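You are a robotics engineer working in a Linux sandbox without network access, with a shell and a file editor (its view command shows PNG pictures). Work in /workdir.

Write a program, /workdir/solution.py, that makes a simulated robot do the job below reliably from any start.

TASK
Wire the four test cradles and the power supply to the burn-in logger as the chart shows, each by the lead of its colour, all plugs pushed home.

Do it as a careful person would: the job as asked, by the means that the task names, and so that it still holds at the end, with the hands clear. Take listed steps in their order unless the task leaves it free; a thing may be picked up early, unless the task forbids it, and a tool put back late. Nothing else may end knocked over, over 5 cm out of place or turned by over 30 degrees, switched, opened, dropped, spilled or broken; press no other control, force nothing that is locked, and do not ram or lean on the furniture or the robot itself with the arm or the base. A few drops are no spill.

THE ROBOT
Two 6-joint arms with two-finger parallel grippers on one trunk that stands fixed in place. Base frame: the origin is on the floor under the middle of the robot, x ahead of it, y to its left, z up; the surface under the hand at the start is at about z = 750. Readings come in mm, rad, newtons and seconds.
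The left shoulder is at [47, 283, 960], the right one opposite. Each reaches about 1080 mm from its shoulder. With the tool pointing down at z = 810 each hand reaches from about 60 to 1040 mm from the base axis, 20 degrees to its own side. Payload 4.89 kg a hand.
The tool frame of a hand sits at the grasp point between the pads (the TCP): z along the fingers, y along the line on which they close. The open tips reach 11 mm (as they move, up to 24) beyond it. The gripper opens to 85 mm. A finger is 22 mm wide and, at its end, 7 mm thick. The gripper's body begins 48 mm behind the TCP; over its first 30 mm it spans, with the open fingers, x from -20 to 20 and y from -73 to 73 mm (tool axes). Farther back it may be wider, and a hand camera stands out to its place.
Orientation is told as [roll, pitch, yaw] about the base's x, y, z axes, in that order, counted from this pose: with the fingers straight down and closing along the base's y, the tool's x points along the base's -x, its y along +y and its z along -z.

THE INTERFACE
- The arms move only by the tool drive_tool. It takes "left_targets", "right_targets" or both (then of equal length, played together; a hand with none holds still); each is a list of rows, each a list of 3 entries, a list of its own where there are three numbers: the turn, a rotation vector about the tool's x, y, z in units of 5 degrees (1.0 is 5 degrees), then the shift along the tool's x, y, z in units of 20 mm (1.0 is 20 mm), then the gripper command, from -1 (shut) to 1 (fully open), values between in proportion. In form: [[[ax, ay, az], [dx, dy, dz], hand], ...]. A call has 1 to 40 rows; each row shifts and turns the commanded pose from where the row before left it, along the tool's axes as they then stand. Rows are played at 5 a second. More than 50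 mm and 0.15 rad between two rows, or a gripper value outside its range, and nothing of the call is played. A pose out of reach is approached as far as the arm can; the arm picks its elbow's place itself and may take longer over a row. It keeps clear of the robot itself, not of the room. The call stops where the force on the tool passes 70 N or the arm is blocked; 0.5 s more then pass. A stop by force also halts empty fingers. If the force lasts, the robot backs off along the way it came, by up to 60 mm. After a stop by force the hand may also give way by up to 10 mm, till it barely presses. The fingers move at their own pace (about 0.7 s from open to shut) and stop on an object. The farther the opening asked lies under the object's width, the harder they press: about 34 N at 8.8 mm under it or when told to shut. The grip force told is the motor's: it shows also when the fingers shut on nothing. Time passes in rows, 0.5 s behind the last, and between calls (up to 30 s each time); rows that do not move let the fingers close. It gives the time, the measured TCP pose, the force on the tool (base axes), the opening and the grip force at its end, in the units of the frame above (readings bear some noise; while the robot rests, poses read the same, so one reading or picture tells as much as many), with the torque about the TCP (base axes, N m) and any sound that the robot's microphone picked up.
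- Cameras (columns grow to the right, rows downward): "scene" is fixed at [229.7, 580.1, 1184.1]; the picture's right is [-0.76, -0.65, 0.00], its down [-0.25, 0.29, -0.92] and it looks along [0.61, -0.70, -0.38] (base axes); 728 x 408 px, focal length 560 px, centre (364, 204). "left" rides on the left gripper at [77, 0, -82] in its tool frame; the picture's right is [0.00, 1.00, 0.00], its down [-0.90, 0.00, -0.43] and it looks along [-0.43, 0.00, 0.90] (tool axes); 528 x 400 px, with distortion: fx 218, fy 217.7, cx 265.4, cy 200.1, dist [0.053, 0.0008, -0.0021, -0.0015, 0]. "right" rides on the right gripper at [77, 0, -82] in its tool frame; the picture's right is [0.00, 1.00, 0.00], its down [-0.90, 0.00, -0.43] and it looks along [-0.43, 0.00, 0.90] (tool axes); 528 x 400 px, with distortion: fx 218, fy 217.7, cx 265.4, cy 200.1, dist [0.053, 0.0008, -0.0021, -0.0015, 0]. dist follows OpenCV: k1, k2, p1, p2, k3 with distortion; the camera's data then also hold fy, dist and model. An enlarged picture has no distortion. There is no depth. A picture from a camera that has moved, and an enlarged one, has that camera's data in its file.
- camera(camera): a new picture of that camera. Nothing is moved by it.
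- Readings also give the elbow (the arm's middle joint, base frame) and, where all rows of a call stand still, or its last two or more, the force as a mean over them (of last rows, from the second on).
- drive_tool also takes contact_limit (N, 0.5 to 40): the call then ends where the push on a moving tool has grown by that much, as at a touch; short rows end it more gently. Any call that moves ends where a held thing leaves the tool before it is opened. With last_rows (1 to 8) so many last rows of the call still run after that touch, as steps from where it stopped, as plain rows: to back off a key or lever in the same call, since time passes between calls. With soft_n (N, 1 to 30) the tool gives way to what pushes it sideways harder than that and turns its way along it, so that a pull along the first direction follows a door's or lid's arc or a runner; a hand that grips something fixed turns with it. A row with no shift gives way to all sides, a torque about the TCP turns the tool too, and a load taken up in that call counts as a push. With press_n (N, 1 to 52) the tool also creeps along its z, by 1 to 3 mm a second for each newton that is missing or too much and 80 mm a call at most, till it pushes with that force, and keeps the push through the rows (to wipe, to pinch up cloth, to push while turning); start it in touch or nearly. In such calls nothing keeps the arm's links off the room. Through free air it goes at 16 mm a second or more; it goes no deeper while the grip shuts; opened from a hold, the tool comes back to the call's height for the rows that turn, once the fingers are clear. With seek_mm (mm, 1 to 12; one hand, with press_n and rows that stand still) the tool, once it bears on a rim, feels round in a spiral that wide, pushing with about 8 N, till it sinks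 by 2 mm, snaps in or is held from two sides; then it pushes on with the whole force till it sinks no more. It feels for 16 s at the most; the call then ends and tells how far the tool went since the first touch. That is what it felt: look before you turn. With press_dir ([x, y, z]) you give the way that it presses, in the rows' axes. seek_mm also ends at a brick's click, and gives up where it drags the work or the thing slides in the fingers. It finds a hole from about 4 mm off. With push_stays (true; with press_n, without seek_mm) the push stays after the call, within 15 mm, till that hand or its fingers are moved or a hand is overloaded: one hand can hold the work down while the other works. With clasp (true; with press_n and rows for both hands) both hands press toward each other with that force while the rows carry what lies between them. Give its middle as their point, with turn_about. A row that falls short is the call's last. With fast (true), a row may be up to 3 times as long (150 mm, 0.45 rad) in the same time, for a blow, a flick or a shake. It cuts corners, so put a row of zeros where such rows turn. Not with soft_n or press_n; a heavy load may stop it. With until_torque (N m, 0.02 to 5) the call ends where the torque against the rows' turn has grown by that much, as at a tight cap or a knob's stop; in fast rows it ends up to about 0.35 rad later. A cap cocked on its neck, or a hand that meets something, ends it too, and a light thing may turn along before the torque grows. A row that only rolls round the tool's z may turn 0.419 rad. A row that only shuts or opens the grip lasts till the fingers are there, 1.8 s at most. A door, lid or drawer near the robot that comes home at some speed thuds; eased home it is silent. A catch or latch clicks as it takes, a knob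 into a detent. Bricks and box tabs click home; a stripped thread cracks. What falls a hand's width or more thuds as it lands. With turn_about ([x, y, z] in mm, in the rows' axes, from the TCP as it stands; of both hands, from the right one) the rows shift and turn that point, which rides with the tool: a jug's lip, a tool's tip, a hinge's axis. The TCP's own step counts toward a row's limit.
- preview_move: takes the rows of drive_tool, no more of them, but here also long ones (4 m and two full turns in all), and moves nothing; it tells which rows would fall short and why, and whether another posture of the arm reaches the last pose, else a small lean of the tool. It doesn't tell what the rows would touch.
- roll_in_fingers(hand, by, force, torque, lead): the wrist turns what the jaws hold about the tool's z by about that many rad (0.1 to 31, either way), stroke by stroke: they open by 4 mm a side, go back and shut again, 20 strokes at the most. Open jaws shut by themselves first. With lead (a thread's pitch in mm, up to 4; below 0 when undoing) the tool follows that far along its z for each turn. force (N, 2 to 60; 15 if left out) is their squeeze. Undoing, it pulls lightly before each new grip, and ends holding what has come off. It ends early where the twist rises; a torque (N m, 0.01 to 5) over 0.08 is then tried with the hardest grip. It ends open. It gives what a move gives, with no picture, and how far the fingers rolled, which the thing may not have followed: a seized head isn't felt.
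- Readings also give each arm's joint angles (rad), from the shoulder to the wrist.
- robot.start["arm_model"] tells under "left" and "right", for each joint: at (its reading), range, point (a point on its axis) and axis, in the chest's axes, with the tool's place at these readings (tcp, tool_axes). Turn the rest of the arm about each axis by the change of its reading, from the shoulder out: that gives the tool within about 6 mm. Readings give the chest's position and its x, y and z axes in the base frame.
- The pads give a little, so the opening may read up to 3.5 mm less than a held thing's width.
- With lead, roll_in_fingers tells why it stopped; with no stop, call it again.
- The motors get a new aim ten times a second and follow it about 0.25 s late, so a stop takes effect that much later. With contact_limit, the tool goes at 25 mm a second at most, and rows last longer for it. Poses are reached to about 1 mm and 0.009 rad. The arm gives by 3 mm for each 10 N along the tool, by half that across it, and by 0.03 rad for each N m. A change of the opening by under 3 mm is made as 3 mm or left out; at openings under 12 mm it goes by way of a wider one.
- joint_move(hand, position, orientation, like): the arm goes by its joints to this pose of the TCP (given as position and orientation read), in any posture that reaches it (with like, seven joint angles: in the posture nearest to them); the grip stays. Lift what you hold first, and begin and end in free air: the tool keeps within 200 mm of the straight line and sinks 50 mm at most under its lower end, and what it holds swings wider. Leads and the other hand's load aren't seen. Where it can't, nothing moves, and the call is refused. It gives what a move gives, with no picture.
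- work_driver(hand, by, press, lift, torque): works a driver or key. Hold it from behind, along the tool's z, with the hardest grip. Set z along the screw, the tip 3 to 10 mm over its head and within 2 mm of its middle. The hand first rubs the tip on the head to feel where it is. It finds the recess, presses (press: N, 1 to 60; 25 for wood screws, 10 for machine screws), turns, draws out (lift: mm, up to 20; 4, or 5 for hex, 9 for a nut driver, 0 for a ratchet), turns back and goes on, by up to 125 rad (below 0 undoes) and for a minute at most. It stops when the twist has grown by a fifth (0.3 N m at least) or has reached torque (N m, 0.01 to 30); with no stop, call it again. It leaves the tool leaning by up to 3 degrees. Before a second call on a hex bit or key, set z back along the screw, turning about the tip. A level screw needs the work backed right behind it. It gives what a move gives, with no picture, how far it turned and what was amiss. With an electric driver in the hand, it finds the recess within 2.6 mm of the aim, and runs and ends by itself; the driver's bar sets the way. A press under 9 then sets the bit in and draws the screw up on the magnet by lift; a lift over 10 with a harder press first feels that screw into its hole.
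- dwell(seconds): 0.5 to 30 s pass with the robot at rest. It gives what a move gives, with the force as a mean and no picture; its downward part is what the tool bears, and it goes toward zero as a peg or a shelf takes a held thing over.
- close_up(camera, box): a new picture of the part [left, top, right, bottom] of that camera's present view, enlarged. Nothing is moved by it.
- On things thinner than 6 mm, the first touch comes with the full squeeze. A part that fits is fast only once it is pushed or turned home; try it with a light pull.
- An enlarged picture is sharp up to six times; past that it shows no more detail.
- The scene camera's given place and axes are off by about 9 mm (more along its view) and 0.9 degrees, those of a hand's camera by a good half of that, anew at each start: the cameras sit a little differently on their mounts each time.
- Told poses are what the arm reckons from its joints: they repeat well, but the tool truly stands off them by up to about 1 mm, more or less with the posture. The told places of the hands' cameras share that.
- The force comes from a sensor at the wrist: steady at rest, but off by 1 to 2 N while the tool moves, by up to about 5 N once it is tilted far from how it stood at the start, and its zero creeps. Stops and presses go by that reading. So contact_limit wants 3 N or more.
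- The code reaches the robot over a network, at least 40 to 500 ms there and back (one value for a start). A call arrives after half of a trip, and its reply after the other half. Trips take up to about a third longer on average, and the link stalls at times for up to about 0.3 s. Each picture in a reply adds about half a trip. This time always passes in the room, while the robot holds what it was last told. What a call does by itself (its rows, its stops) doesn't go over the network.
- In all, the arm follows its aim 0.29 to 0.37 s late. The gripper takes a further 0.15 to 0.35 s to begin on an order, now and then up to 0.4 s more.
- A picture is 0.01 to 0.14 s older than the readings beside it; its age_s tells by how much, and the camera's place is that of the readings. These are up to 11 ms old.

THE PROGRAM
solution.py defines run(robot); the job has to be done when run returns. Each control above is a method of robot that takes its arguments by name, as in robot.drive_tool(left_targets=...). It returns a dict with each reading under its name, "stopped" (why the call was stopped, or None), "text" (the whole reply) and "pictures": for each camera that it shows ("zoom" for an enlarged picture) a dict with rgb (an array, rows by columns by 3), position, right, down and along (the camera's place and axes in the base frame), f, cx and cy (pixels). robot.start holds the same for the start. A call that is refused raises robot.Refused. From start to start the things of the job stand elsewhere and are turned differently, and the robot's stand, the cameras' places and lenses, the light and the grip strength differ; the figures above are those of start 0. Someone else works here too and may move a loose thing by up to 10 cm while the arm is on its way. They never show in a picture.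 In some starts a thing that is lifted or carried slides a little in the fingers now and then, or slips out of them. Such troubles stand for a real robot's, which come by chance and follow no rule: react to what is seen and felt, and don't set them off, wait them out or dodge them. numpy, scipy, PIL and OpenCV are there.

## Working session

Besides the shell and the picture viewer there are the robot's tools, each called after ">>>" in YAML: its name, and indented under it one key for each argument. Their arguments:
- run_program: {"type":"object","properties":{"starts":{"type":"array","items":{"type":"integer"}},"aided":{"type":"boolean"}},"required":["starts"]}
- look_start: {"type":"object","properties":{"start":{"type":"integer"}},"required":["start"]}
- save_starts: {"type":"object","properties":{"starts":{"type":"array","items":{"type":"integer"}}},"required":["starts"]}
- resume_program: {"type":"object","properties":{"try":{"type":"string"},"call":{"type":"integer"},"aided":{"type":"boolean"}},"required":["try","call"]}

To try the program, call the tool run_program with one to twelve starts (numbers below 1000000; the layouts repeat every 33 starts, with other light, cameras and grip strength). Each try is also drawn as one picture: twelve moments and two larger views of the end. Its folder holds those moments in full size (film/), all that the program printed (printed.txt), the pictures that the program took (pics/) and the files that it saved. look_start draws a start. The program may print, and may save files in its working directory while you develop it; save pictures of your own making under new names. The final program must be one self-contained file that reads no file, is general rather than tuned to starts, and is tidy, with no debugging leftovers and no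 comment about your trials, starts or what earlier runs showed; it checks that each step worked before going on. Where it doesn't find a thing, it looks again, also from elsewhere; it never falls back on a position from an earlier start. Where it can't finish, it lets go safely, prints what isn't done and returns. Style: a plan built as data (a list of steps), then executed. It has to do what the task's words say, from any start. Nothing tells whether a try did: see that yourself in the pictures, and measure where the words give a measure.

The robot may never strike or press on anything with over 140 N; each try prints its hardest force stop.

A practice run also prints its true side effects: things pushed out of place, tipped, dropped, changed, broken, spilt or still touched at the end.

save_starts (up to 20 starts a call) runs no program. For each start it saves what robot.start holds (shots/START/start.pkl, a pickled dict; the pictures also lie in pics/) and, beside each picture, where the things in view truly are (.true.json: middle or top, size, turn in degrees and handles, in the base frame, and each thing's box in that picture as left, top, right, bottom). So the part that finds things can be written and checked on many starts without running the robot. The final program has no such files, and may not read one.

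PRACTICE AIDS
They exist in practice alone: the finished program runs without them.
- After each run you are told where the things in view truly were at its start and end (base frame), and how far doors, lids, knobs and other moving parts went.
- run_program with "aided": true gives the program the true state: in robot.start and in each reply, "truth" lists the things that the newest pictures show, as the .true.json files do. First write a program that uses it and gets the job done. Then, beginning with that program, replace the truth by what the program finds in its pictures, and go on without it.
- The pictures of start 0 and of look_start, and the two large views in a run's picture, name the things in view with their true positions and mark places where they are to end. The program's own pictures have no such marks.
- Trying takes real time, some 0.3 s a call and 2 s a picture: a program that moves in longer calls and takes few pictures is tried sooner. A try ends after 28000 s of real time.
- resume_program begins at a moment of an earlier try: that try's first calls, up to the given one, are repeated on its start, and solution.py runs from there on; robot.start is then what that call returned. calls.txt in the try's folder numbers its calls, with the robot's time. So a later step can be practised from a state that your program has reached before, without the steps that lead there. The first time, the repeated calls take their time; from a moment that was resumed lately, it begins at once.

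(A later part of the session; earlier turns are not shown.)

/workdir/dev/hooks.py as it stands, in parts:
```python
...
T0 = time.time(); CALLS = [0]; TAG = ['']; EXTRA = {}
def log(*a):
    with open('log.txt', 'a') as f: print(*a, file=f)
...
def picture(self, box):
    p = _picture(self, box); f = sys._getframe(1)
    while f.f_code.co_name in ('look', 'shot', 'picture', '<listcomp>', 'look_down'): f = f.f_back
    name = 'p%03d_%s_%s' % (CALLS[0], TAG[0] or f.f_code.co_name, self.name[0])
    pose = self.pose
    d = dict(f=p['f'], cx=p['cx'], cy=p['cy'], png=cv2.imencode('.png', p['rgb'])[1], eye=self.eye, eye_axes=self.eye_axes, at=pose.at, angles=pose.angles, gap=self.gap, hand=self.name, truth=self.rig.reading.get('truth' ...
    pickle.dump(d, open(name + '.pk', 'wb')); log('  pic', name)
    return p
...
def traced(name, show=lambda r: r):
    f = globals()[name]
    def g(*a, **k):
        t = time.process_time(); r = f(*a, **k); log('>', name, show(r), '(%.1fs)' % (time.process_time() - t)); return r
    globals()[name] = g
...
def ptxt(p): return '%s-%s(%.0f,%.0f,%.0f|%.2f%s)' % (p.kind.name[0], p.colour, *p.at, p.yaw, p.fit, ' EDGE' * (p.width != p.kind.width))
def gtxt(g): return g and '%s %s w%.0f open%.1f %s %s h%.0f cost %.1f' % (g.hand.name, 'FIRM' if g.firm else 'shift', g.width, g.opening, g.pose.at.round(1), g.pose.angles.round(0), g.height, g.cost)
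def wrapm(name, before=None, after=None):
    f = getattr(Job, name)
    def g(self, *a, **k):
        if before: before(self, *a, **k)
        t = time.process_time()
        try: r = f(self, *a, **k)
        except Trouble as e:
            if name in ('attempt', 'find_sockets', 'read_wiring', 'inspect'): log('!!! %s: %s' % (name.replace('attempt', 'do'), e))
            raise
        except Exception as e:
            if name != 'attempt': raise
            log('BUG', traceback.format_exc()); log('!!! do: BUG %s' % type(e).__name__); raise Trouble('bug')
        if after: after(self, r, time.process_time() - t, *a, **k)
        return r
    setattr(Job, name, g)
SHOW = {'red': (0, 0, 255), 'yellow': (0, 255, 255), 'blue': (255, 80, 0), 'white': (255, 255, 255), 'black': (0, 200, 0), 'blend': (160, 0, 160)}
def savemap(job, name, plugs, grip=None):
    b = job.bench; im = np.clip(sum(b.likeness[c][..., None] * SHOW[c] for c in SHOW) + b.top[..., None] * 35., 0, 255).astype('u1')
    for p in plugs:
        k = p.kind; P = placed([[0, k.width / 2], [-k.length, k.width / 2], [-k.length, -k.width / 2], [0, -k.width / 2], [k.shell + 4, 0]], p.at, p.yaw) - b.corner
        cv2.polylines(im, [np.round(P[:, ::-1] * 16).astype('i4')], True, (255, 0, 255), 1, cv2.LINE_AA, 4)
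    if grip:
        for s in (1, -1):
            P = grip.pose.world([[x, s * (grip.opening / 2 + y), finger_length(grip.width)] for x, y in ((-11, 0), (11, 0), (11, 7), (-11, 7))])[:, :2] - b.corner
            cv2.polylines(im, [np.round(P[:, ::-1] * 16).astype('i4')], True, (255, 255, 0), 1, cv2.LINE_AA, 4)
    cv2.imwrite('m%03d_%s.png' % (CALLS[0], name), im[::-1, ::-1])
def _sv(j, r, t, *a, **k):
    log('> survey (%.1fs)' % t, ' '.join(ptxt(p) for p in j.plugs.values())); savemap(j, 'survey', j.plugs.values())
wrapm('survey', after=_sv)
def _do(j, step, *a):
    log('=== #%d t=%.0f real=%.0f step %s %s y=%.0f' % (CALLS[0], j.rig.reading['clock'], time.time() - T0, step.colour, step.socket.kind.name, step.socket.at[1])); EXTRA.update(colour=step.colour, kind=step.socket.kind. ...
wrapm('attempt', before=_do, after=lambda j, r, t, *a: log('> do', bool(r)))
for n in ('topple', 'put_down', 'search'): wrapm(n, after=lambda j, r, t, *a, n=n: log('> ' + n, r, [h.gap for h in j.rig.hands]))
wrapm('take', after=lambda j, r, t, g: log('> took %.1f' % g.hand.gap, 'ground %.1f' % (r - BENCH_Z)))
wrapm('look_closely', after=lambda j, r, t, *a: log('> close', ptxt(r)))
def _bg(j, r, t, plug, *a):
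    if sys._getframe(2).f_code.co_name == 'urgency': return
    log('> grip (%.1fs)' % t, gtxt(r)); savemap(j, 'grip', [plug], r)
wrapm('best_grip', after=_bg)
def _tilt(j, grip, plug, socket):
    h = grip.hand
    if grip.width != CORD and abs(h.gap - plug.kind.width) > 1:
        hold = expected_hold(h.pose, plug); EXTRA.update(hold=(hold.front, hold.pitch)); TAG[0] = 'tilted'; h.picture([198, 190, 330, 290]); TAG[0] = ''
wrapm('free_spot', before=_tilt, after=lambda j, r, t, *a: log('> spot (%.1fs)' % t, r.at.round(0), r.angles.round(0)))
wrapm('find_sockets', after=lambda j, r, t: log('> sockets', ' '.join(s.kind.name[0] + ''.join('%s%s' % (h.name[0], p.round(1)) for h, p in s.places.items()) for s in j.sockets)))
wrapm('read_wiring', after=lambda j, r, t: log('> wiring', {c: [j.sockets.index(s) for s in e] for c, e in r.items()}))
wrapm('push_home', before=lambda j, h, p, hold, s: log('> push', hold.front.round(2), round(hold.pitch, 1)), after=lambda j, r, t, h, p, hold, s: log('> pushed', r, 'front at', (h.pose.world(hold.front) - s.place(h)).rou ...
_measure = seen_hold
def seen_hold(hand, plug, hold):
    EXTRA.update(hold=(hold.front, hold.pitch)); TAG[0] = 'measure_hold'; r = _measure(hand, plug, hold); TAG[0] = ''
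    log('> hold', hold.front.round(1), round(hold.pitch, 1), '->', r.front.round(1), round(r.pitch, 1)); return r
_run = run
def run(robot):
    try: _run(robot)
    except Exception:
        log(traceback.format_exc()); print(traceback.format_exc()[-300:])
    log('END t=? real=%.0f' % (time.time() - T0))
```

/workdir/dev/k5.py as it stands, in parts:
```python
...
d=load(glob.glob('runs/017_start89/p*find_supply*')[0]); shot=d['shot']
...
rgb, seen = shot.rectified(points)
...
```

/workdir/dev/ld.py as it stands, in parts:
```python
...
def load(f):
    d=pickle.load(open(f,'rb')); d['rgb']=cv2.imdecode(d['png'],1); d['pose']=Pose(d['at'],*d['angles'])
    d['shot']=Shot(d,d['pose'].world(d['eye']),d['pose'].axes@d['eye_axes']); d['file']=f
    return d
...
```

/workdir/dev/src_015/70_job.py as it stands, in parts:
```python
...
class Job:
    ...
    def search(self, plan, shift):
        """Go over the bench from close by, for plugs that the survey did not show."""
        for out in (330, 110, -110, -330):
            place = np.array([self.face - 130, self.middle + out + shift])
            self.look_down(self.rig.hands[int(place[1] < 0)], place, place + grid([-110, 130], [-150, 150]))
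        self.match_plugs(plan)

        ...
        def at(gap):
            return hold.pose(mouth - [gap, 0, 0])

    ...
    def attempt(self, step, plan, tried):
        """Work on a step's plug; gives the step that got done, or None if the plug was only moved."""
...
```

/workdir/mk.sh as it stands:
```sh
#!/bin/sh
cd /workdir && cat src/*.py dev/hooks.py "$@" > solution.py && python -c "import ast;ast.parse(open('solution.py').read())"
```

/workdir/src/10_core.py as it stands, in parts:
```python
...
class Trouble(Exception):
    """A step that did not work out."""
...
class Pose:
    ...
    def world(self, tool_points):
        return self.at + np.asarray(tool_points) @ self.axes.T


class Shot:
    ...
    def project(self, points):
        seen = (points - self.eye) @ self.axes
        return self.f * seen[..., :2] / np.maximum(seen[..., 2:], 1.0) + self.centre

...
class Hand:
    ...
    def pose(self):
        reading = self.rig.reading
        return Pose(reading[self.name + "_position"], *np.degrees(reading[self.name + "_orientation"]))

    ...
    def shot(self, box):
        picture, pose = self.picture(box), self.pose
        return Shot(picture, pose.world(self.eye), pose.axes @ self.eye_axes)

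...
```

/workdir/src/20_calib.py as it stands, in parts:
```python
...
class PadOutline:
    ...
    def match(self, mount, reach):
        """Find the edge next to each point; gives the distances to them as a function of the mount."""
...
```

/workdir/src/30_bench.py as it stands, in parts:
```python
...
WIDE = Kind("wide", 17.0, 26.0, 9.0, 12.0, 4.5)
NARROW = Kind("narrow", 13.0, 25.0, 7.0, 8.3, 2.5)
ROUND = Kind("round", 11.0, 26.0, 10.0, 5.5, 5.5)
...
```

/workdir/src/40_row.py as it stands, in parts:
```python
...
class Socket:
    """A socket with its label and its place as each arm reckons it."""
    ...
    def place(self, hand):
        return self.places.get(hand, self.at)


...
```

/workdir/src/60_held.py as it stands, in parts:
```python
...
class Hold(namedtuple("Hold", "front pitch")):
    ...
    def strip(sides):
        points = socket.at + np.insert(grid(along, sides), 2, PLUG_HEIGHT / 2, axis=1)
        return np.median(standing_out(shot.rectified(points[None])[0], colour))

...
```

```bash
        cost += np.linalg.norm(places - socket.at[:2], axis=1) / 10 + 0.8 * np.maximum(137 + pull - taut, 0)
        for other in self.seated:
            span = np.linalg.norm(places - other.socket.at[:2], axis=1)
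            cost += 2 * np.maximum(100 - span, 0) + (other.colour == plug.colour) * 5 * np.maximum(span - 380, 0)
        for k in np.argsort(cost)[:2000]:
            along = plug.yaw + np.clip(wrap(bearing(places[k] - anchor) - plug.yaw), -60, 60)
            for yaw in along - np.sign(along) * np.array([0, 40, 80]):
                laid = plug._replace(at=places[k] + heading(yaw) * plug.kind.length / 2, yaw=yaw)
                pose = moved(grip.pose, plug, laid.at, yaw)
                retakes = (next(body_grips(hand, laid)) for hand in self.rig.hands)
                if (grip.hand.spare_reach(pose.shifted(UP * 60)) > 15 and any(
                        again.hand.spare_reach(again.pose.shifted(UP * 70)) > 20
                        and self.reaches(again.hand, expected_hold(again.pose, laid), socket) for again in retakes)):
                    return pose
        raise Trouble("there is no free spot for the plug")

    # ----- handling

    def take(self, grips):
        """Take the plug of each end with its grip; gives how each one then sits in the fingers."""
        high, low = {}, {}
        for end, grip in grips.items():
            self.tried[end].append(grip)
            hand, pose = grip.hand, grip.pose
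            hand.asked_gap = grip.opening
            above = [pose.shifted([min(self.face - 60 - pose.at[0], 0), 0, up]) for up in (110, 90, 70)]
            high[hand] = next((pose for pose in above if hand.spare_reach(pose) > 15), above[-1])
            low[hand] = pose.shifted(UP * (55 if pose.at[0] > self.face - 70 else 20))
        self.go(high, low)
        return {end: self.close_on(grip, self.plugs[end]) for end, grip in grips.items()}

    def close_on(self, grip, plug):
        """Feel down to the bench and close the fingers; gives how the plug then sits in them."""
        hand, roll = grip.hand, grip.pose.angles[0]
        hand.idle_force = hand.force
        for up, step in ((6, 45), (0 if grip.height else -0.8 - abs(roll) / 15, 2)):
            self.feel({hand: grip.pose.shifted(UP * up)}, step, 2.0)
        short = hand.pose.at[2] - grip.pose.at[2]
        if short + grip.height > (1.5 if grip.width == CORD else 5.8):
            raise Trouble("the fingers met something on their way down")
        ground = short if short < 2 and not grip.height and (hand.force - hand.idle_force)[2] > 1.5 else 0.0
        if abs(roll) > 11:
            # Fingers that lean this far would pop the plug out: draw it aside and straighten up first.
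            opening, side = grip.width + 2, -np.sign(roll)
            hand.grip(opening)
            way = [regripped(grip, opening, lean, short, side * aside) for lean, aside in ((roll, 0), (roll / 2, 17))]
            hand.move(*way, step=3, contact_limit=15)
        hand.grip(0.0)
        if hand.gap < (1.5 if grip.width == CORD else PLUG_HEIGHT - 1.5):
            raise Trouble("the fingers missed the plug")
        if hand.gap > math.hypot(plug.kind.width, PLUG_HEIGHT) + 0.4:
            raise Trouble("the fingers caught more than the plug")
        return expected_hold(hand.pose, plug._replace(width=held_width(hand, plug)), BENCH_Z + ground)

    def feel(self, goals, step, steady):
        """Move one hand or both until a lasting force is felt; tells whether they reached their poses."""
        for _ in range(4):
            gaps = {hand: hand.gap for hand in goals}
            if self.rig.move(goals, step=step, contact_limit=TUG):
                return True
            if any(hand.gap < gap - 1.5 or np.linalg.norm(hand.force - hand.idle_force) > steady
                   for hand, gap in gaps.items()):
                break
        return False

    def carry(self, *stages):
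        widths = {hand: min(hand.gap, PLUG_HEIGHT) for hand in stages[0]}
        for goals in stages:
            arrived = self.feel(goals, 45, TUG - 1.5)
            if any(hand.gap < width - 1.5 for hand, width in widths.items()):
                raise Trouble("the plug slipped out")
            if not arrived:
                raise Trouble("the plug was held back")

    def lifted(self, hands, height=CARRY_Z):
        """The stages that lead up to carrying height and clear of the boxes."""
        up = {hand: raised(hand.aim, height) for hand in hands}
        back = {hand: pose.shifted([min(self.face - 70 - pose.at[0], 0), 0, 0]) for hand, pose in up.items()}
        return [up, back] if any(pose.at[0] > self.face - 70 for pose in up.values()) else [up]

    def lower(self, goals):
        """Bring what the hands hold down onto the bench and let go of it."""
        for up, step in ((10, 45), (0.7, 2.5)):
            self.feel({hand: pose.shifted(UP * up) for hand, pose in goals.items()}, step, 2.0)
        self.release(list(goals))

    def release(self, hands):
        for hand in hands:
            hand.asked_gap = min(hand.gap + 6, FULL_GAP)
        self.rig.drive({hand: hand.still(2) for hand in hands})
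        self.rig.move({hand: hand.aim.shifted(UP * 25) for hand in hands}, contact_limit=8)
        self.rig.move({hand: hand.aim.shifted([min(self.face - 60 - hand.aim.at[0], 0), 0, 70]) for hand in hands})

    def let_go(self):
        """Lay down what the hands hold and lift them clear."""
        for hand in self.rig.hands:
            hand.aim = hand.pose
        holding = [hand for hand in self.rig.hands if hand.asked_gap == 0 and hand.gap > 1.5 and hand.aim.at[2] > BENCH_Z + 40]
        if holding:
            self.feel({hand: hand.aim.shifted([min(self.face - 100 - hand.aim.at[0], 0), 0, 0]) for hand in holding}, 45, TUG)
            self.feel({hand: raised(hand.aim, BENCH_Z + 4) for hand in holding}, 4, TUG)
        low = [hand for hand in self.rig.hands if hand.aim.at[2] < BENCH_Z + 120]
        if low:
            self.release(low)

    def topple(self, grip, plug, first_side):
        """Tip over a plug that stands on its edge; tells whether there was room for that."""
        hand, opening = grip.hand, PLUG_HEIGHT + 10
        level = grip._replace(pose=Pose.putting([0, 0, finger_length(grip.width)], grip.pose.world(
            [0, 0, finger_length(grip.width)]), yaw=grip.pose.angles[2]), opening=opening)
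        heights = self.heights(plug, cords=False)
        for side in (first_side, -first_side):
            way = [regripped(level, PLUG_HEIGHT, side * lean, height, -side * aside)
                   for lean, height, aside in ((0, 7.5, 0), (25, 4.5, 4), (50, 3.5, 8))]
            away = way[-1].shifted(-30 * way[-1].axes[:, 2])
            if (min(hand.spare_reach(pose) for pose in (*way, away)) > 10
                    and min(room_for(level._replace(pose=pose), self.bench, heights)[0] for pose in way) > -3):
                hand.grip(opening)
                self.feel({hand: way[0]}, 3, 3.0)
                hand.grip(0.0)
                hand.move(*way[1:], step=3, contact_limit=10)
                hand.grip(opening)
                hand.move(hand.aim.shifted([*(away.at - way[-1].at)[:2], 8]), step=3, contact_limit=10)
                hand.move(hand.aim.shifted(UP * 70), contact_limit=10)
                hand.move(Pose(hand.aim.at + UP * 40, yaw=hand.aim.angles[2]))
                return True
        return False

    def put_down(self, grip, end, pull=0.0):
        """Carry a held plug to a free spot and leave it there."""
        hand, spot = grip.hand, self.free_spot(grip, end, pull)
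        if abs(spot.angles[0]) > 11:
            spot = regripped(grip._replace(pose=spot), grip.width + 2, spot.angles[0] / 2, 0)
        self.make_room(hand, hand.aim.at, spot.at)
        self.carry(*self.lifted([hand]), {hand: raised(spot, CARRY_Z)})
        self.lower({hand: spot})

    def push_home(self, hand, plug, expected, socket):
        """Push the held plug into its socket; tells whether it snapped home."""
        kind, mouth = socket.kind, socket.place(hand)
        heard, hold = len(self.rig.sounds), expected

        def at(gap):
            return hold.pose(mouth - [gap, 0, 0])

        def gap():
            return mouth[0] - hand.pose.world(hold.front)[0]

        def home():
            if gap() < kind.shell - 2.5 and not snapped():
                hand.move(hand.aim.shifted([14, 0, 0]), step=2, contact_limit=25)
            return snapped()

        def snapped():
            return any("snap" in sound for sound in self.rig.sounds[heard:])

        for look, seek in ((False, 0), (True, 4), (False, 6), (True, 6)):
            hold = seen_hold(hand, plug, expected) if look else expected
            if not -32 < hold.pitch < 6:
                continue
            hand.move(at(kind.shell + 7), at(kind.shell + 2), step=3)
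            hand.move(at(-7), step=2, contact_limit=20 if seek else 15)
            if home():
                return True
            if seek:
                hand.move(at(kind.shell + 1.5), step=4)
                self.rig.drive({hand: hand.still(10)}, press_n=25, seek_mm=seek, press_dir=hand.aim.axes[0].tolist())
                hand.aim = hand.pose
                if home():
                    return True
            hand.move(hand.aim.shifted([gap() - kind.shell - 7, 0, 0]), step=4)
            if hand.gap < plug.width - 2:
                raise Trouble("the plug slipped out")
        return False

    def bring_to_socket(self, hand, plug, hold, socket):
        mouth = socket.place(hand)
        self.make_room(hand, hand.aim.at, mouth)
        way = [stage[hand] for stage in self.lifted([hand])]
        ready = hold.pose(np.append(mouth[:2] - [60, 0], CARRY_Z))
        if (ready.at - way[-1].at)[:2] @ heading(plug.yaw) < -40:
            # Turning first lets the cord follow in a loop instead of buckling.
            turned = Pose(way[-1].at + 0.2 * (ready.at - way[-1].at), *(0.8 * ready.angles + 0.2 * way[-1].angles))
            if hand.spare_reach(turned) > 10:
                way.append(turned)
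        way += [ready, hold.pose(mouth - [30, 0, -4]), hold.pose(mouth - [plug.kind.shell + 7, 0, 0])]
        self.carry(*({hand: pose} for pose in way))

    # ----- the steps

    def lay_out(self, step, attempt):
        """Lift a lead by both plugs and lay it straight in its lane. One that is caught under
        another, or has a plug that cannot be taken, is first drawn lengthwise by its other plug."""
        self.find(*self.loose_ends(step.colour))
        ends, lines = dict(zip(self.rig.hands, self.left_to_right(step.colour))), self.lines()
        line = lines.pop(step.colour)
        caught = sum((self.bench.covered(line, other) for other in lines.values()), np.zeros(len(line)))
        curled = line[0, 1] - line[-1, 1] < 350
        if not curled:
            self.look_closely(ends)
        grips = {end: self.best_grip(end, [hand], False) for hand, end in ends.items()}
        costs = np.array([grip.cost if grip else 100 for grip in grips.values()])
        awkward = costs.max() > 18 and costs.min() < 16
        if curled or costs.max() == 100 or (attempt < 2 and (awkward or caught.sum() > 0.8)):
            along = np.linspace(0, CORD_LENGTH + 70, len(line))[caught > 0.3]
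            pulls = np.clip([CORD_LENGTH + 110 - min(along, default=1e3), 40 + max(along, default=0)], 130, 300)
            k = np.argmin(costs + pulls / 25)
            hand, end = list(ends.items())[k]
            self.look_closely({hand: end})
            grip = self.best_grip(end, [hand], False)
            if grip is None:
                raise Trouble("there is no room for the fingers")
            self.take({end: grip})
            self.put_down(grip, end, pulls[k])
            return
        holds, goals = self.take(grips), {}
        for hand, end in ends.items():
            plug = self.plugs[end]._replace(width=held_width(hand, self.plugs[end]))
            laid = step.lane.laid(plug, hand.side)
            goals[hand] = holds[end].pose(np.append(laid.at, BENCH_Z + plug_height(plug) / 2),
                                          hand.aim.angles[2] + wrap(laid.yaw - plug.yaw))
        self.carry(*self.lifted(ends, CARRY_Z + 20), {hand: raised(pose, CARRY_Z + 20) for hand, pose in goals.items()})
        self.lower(goals)

    def plug_in(self, end, attempt):
        """Take a plug and push it home. One that cannot be held for that is only moved or tipped over."""
        self.find(end)
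        grip = self.best_grip(end, self.rig.hands, True)
        self.look_closely({grip.hand if grip else self.rig.hands[int(self.plugs[end].at[1] < 0)]: end})
        grip = self.best_grip(end, self.rig.hands, True)
        if grip is None:
            raise Trouble("there is no room for the fingers")
        hold, hand, kind = self.take({end: grip})[end], grip.hand, end.socket.kind
        plug = self.plugs[end]._replace(width=held_width(hand, self.plugs[end]))
        if grip.firm and (kind is ROUND or abs(hand.gap - kind.width) < 1):
            self.bring_to_socket(hand, plug, hold, end.socket)
            if self.push_home(hand, plug, hold, end.socket):
                self.seated[end] = len(self.rig.sounds)
                hand.move(hand.aim.shifted([-0.1 * abs(hand.force[0]), 0, 0]))
                self.release([hand])
                return
            self.carry({hand: hand.aim.shifted([-25, 0, 8])})
        elif grip.width != CORD and plug.width == PLUG_HEIGHT and attempt % 3 != 2:
            if self.topple(grip, self.plugs[end], (-1) ** attempt):
                return
        self.put_down(grip, end, 40)

    def finished(self, step):
        """Whether the newest survey shows the step as done."""
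        if isinstance(step, PlugIn):
            return step in self.seated
        plugs = [self.plugs[end] for end in self.left_to_right(step.colour)]
        misses = [np.linalg.norm(plug.at - step.lane.laid(plug, side).at) for plug, side in zip(plugs, (1, -1))]
        return len(self.loose_ends(step.colour)) < 2 or (len(misses) == 2 and max(misses) < 25)

    def execute(self, plan):
        """Work off the steps. One that keeps failing waits for the others and is then tried again."""
        actions, attempts = {LayOut: self.lay_out, PlugIn: self.plug_in}, Counter()
        for patience in (5, 9, 12):
            for step in plan:
                while not self.finished(step) and attempts[step] < patience:
                    try:
                        actions[type(step)](step, attempts[step])
                    except Trouble:
                        self.let_go()
                    attempts[step] += 1
                    self.survey()


def run(robot):
    job = Job(Rig(robot))
    try:
        calibrate_cameras(job.rig)
        job.find_sockets()
        job.read_wiring()
        job.survey()
        job.execute(make_plan(job.bench, job.lines(), job.wiring, job.middle))
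    except (Trouble, robot.Refused) as trouble:
        print(f"stopped: {trouble}")
        job.let_go()
    if not job.wiring:
        print("not done: no lead is plugged in")
    for colour in job.wiring:
        for end in job.loose_ends(colour):
            print(f"not done: a {end.socket.kind.name} plug of the {colour} lead is not in its socket")
E
python - <<'E'
p='/workdir/src/50_grips.py'; s=open(p).read()
s=s.replace('''def moved(pose, plug, at, yaw):''','''def raised(pose, height):
    """The pose with its finger tips at another height."""
    return Pose([*pose.at[:2], height + finger_length(PLUG_HEIGHT)], *pose.angles)


def moved(pose, plug, at, yaw):''')
open(p,'w').write(s)
p='/workdir/src/60_held.py'; s=open(p).read()
s=s.replace('''def expected_hold(''','''def held_width(hand, plug):
    """The plug's breadth between the fingers, which tells whether it is held flat or on its edge."""
    return PLUG_HEIGHT if hand.gap < PLUG_HEIGHT + 1 else plug.kind.width


def expected_hold(''',1)
open(p,'w').write(s)
E
grep -n "def seated_contrast" -A3 src/60_held.py | head
```

```text
82:def seated_contrast(shot, colour, socket):
83-    """How clearly a shot shows a plug of this colour standing in a socket."""
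84-    half = socket.kind.width / 2
85-    along = np.linspace(-socket.kind.length + 4, -4, 9)
```

```bash
cd /workdir; python - <<'E'
p='dev/hooks.py'; s=open(p).read()
a=s.index("def wrapm(name"); b=s.index("SHOW = {")
s=s[:a]+'''def wrapm(name, before=None, after=None):
    f = getattr(Job, name); top = name in ('lay_out', 'plug_in')
    def g(self, *a, **k):
        if before: before(self, *a, **k)
        t = time.process_time()
        try: r = f(self, *a, **k)
        except Trouble as e:
            if top or name in ('find_sockets', 'read_wiring'): log('!!! %s: %s' % ('do' if top else name, e))
            raise
        except Exception as e:
            if not top: raise
            log('BUG', traceback.format_exc()); log('!!! do: BUG %s' % type(e).__name__); raise Trouble('bug')
        if after: after(self, r, time.process_time() - t, *a, **k)
        return r
    setattr(Job, name, g)
'''+s[b:]
a=s.index("def _sv("); b=s.index("_measure = seen_hold")
s=s[:a]+'''def _sv(j, r, t, *a, **k):
    log('> survey (%.1fs)' % t, ' '.join(ptxt(p) for p in j.plugs.values()), 'seated', len(j.seated), ' '.join(SEEN)); SEEN.clear(); savemap(j, 'survey', j.plugs.values())
wrapm('survey', after=_sv)
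SEEN = []
_sc = seated_contrast
def seated_contrast(shot, colour, socket):
    r = _sc(shot, colour, socket); SEEN.append('%s%s%.2f' % (colour[:3], socket.kind.name[0], r))
    if r <= 0.2: log('> UNSEEN', SEEN[-1])
    return r
def _do(j, step, n):
    head = '=== #%d t=%.0f real=%.0f step %s ' % (CALLS[0], j.rig.reading['clock'], time.time() - T0, step.colour)
    if isinstance(step, LayOut): log(head + 'lay y=%.0f depth %.0f' % (step.lane.centre[1], step.lane.depth))
    else: log(head + '%s y=%.0f' % (step.socket.kind.name, step.socket.at[1])); EXTRA.update(colour=step.colour, kind=step.socket.kind.name, socket=step.socket.at, face=j.face)
wrapm('plug_in', before=_do, after=lambda j, r, t, end, n: log('> do', end in j.seated))
wrapm('lay_out', before=_do)
for n in ('topple', 'put_down'): wrapm(n, after=lambda j, r, t, *a, n=n: log('> ' + n, r, [h.gap for h in j.rig.hands]))
wrapm('find', before=lambda j, *ends: all(e in j.plugs for e in ends) or log('> search'))
def _take(j, grips):
    for end, g in grips.items(): log('> grip', gtxt(g))
    savemap(j, 'grip', [j.plugs[e] for e in grips], list(grips.values()))
wrapm('take', before=_take)
wrapm('close_on', after=lambda j, r, t, g, p: log('> took %.1f' % g.hand.gap, r.front.round(1)))
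wrapm('look_closely', after=lambda j, r, t, ends: [log('> close', ptxt(j.plugs[e])) for e in ends.values()])
wrapm('best_grip', after=lambda j, r, t, *a: log('> best (%.1fs)' % t, gtxt(r)))
wrapm('free_spot', after=lambda j, r, t, g, e, pull: log('> spot (%.1fs)' % t, r.at.round(0), r.angles.round(0), 'pull %.0f' % pull))
wrapm('find_sockets', after=lambda j, r, t: log('> sockets', ' '.join(s.kind.name[0] + ''.join('%s%s' % (h.name[0], p.round(1)) for h, p in s.places.items()) for s in j.sockets)))
wrapm('read_wiring', after=lambda j, r, t: log('> wiring', {c: [j.sockets.index(s) for s in e] for c, e in j.wiring.items()}))
wrapm('push_home', before=lambda j, h, p, hold, s: log('> push', hold.front.round(2), round(hold.pitch, 1)), after=lambda j, r, t, h, p, hold, s: log('> pushed', r, 'front at', (h.pose.world(hold.front) - s.place(h)).round(1)))
traced('make_plan', lambda plan: ' '.join('%s>%s%.0f' % (s.colour, 'RL'[s.lane.side > 0], s.lane.depth) for s in plan[:5]))
'''+s[b:]
s=s.replace("    if grip:\n        for s in (1, -1):","    for grip in grips:\n        for s in (1, -1):").replace("plugs, grip=None)","plugs, grips=())")
s=s.replace("'<listcomp>', 'look_down')","'<listcomp>', 'look_down', 'g')")
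open(p,'w').write(s)
E
cat > sm.py <<'E'
import sys,re,glob
# one token for each attempt. lay: K=(styles)   plug: Kl+ ; s shift, c cord, F firm without success
SH={'the fingers missed the plug':'MISS','the fingers caught more than the plug':'MORE','the fingers met something on their way down':'MET','the plug was held back':'HELD','the plug slipped out':'SLIP','there is no room for the fingers':'NOROOM','the plug is not where it was':'GONE','a plug was not found':'NOTFOUND','there is no free spot for the plug':'NOSPOT','an arm was held up on its way':'ARM'}
for run in sorted(sum((glob.glob(a) for a in sys.argv[1:]),[]),key=lambda r:(r[:8],int(r.split('start')[1]))):
    out=[]; cur=None; end=''
    for l in open(run+'/log.txt'):
        m=re.match(r'=== #(\d+) .* step (\w+) (\w+) y=(\S+)',l)
        if m:
            cur=dict(n=m[1],who={'black':'K','red':'R','blue':'B','yellow':'Y','white':'W'}[m[2]]+('=' if m[3]=='lay' else m[3][0] if m[3]!='round' else 'lr'[float(m[4])<150]),how='',res='',x='',sty=''); out.append(cur)
        elif l.startswith('END'): end=l.split()[-1]
        elif l.startswith('Traceback'): out.append(dict(n='',who='CRASH',how='',res='x',x='',sty=''))
        elif l.startswith('!!!') and not l.startswith('!!! do'): out.append(dict(n='',who=l.strip(),how='',res='x',x='',sty=''))
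        elif cur is None: continue
        elif l.startswith('> grip'):
            m=re.search(r'\[\s*(\S+)[^\[]*\] h(\d) cost (\S+)',l)
            if cur['who'][1]!='=': cur['how']='F' if 'FIRM' in l else 'c' if ' w4 ' in l else 's'
            cur['sty']+=('r%d'%abs(float(m[1])) if abs(float(m[1]))>1 else '')+('^' if m[2]!='0' else '')+('!' if float(m[3])>21.9 else '')
        elif l.startswith('> took'): cur['gap']=l.split()[2]
        elif l.startswith('> topple'): cur['x']+='T' if 'True' in l else 't'
        elif l.startswith('> put_down') and cur['who'][1]=='=': cur['x']+='D'
        elif l.startswith('> search'): cur['x']+='S'
        elif l.startswith('> UNSEEN'): cur['x']+='U'
        elif l.startswith('> hold'): cur['x']+='h'
        elif l.startswith('> pushed False'): cur['res']='NOTIN'
        elif l.startswith('> do True'): cur['how']='+'
        elif l.startswith('> do False') and cur['how']=='F': cur['how']='F('+cur.get('gap','')+')'
        elif 'leant' in l and 'LEANT' not in cur['x']: cur['x']+='LEANT'
        elif l.startswith('> close') and 'EDGE' in l: cur['x']+='e'
        elif 'seek_mm' in l: cur['x']+='~'
        elif 'pop' in l and 'heard' in l: cur['x']+='POP'
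        elif 'thud' in l and 'heard' in l: cur['x']+='THUD'
        elif l.startswith('!!! do'):
            t=l[8:].strip()
            for k,v in SH.items(): t=t.replace(k,v)
            cur['res']=t.replace(' ','')
    st=int(run.split('start')[1])
    print('%d(%d) %d/10:'%(st,st%33,sum(c['how']=='+' for c in out)),' '.join(c['who']+c['how']+c['sty']+c['x']+(':'+c['res'] if c['res'] else '')+('#'+c['n'] if c['res'] or c['x'] or c['how'] not in ('+','') else '') for c in out),end)
E
cat > dev/k8.py <<'E'
exec(open('/workdir/dev/k1.py').read())
W={'black':[0,3],'red':[1,5],'blue':[2,4],'yellow':[8,7],'white':[9,6]}
for run in sorted(glob.glob('runs/015_*')):
    l=re.search(r'> sockets (.*)',open(run+'/log.txt').read())[1]
    S=[Socket({'r':ROUND,'n':NARROW,'w':WIDE}[k],None,{0:np.array(v.split(),float)}) for k,v in re.findall(r'(?:^| )([rnw])[lr]\[(.*?)\]',l)]
    fs=sorted(glob.glob(run+'/p*_survey_?.pk'),key=lambda f:int(re.search(r'/p(\d+)_',f)[1]))
    o=[]
    for pair in (fs[:2],fs[-2:]):
        shots=[load(f)['shot'] for f in pair]
        o.append(' '.join('%.2f'%seated_contrast(min(shots,key=lambda shot: abs(shot.project(S[k].at) - np.array(shot.rgb.shape[1::-1]) / 2)[0]),c,S[k]) for c in W for k in W[c]))
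    print(run[14:],' || '.join(o))
E
python dev/k8.py; ./mk.sh
```

```text
34 0.02 0.00 0.00 -0.00 0.00 0.00 0.00 -0.00 -0.01 -0.07 || 0.72 0.94 0.70 0.64 0.54 0.70 0.70 0.63 0.46 0.52
36 0.08 0.04 0.00 -0.00 0.01 0.00 0.00 0.00 -0.00 -0.07 || 0.87 0.95 0.70 0.67 0.64 0.70 0.70 -0.00 0.52 0.58
40 0.04 0.04 0.00 0.00 0.01 0.00 0.00 0.00 -0.02 0.07 || 0.74 1.00 0.70 0.70 0.51 0.63 0.70 0.70 0.47 0.58
41 0.08 0.10 0.00 0.00 -0.00 0.00 0.00 0.00 0.00 -0.02 || 0.90 0.96 0.69 0.63 0.66 0.70 0.70 0.62 0.53 0.58
42 0.11 0.03 0.00 0.01 -0.00 0.00 0.00 -0.00 -0.00 -0.03 || 0.75 0.99 0.00 0.66 0.64 0.70 0.70 0.65 0.56 0.47
43 0.07 -0.01 0.00 0.00 0.01 0.00 0.00 0.00 -0.00 -0.05 || 0.77 0.95 0.70 0.70 0.49 0.59 0.70 0.70 0.46 -0.12
44 0.09 0.03 0.00 0.00 -0.00 0.00 0.00 -0.00 -0.01 -0.03 || 0.78 0.93 0.00 0.63 0.65 0.70 0.70 0.62 0.44 0.54
48 0.05 0.04 0.00 0.00 0.01 0.00 0.00 -0.00 0.04 0.09 || 0.29 0.80 0.70 0.70 0.60 0.69 0.70 0.67 0.49 0.73
49 0.06 0.13 0.00 0.01 0.01 0.00 0.00 0.00 0.01 0.07 || 0.74 0.88 0.00 0.68 -0.00 0.70 0.70 0.66 0.51 0.65
52 0.14 0.15 0.00 0.00 0.02 -0.01 0.00 -0.00 0.01 0.31 || 0.82 1.02 0.70 0.70 0.56 0.68 0.70 0.67 0.54 0.52
59 0.05 0.04 0.00 -0.00 0.00 0.00 0.00 -0.01 -0.00 0.02 || 0.23 0.82 -0.00 0.65 0.70 0.70 0.70 0.63 0.63 0.78
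65 0.14 0.04 0.00 -0.00 0.01 0.00 -0.00 0.00 -0.01 0.12 || 0.79 1.03 0.70 0.58 0.58 0.70 0.67 0.57 0.52 0.46
```

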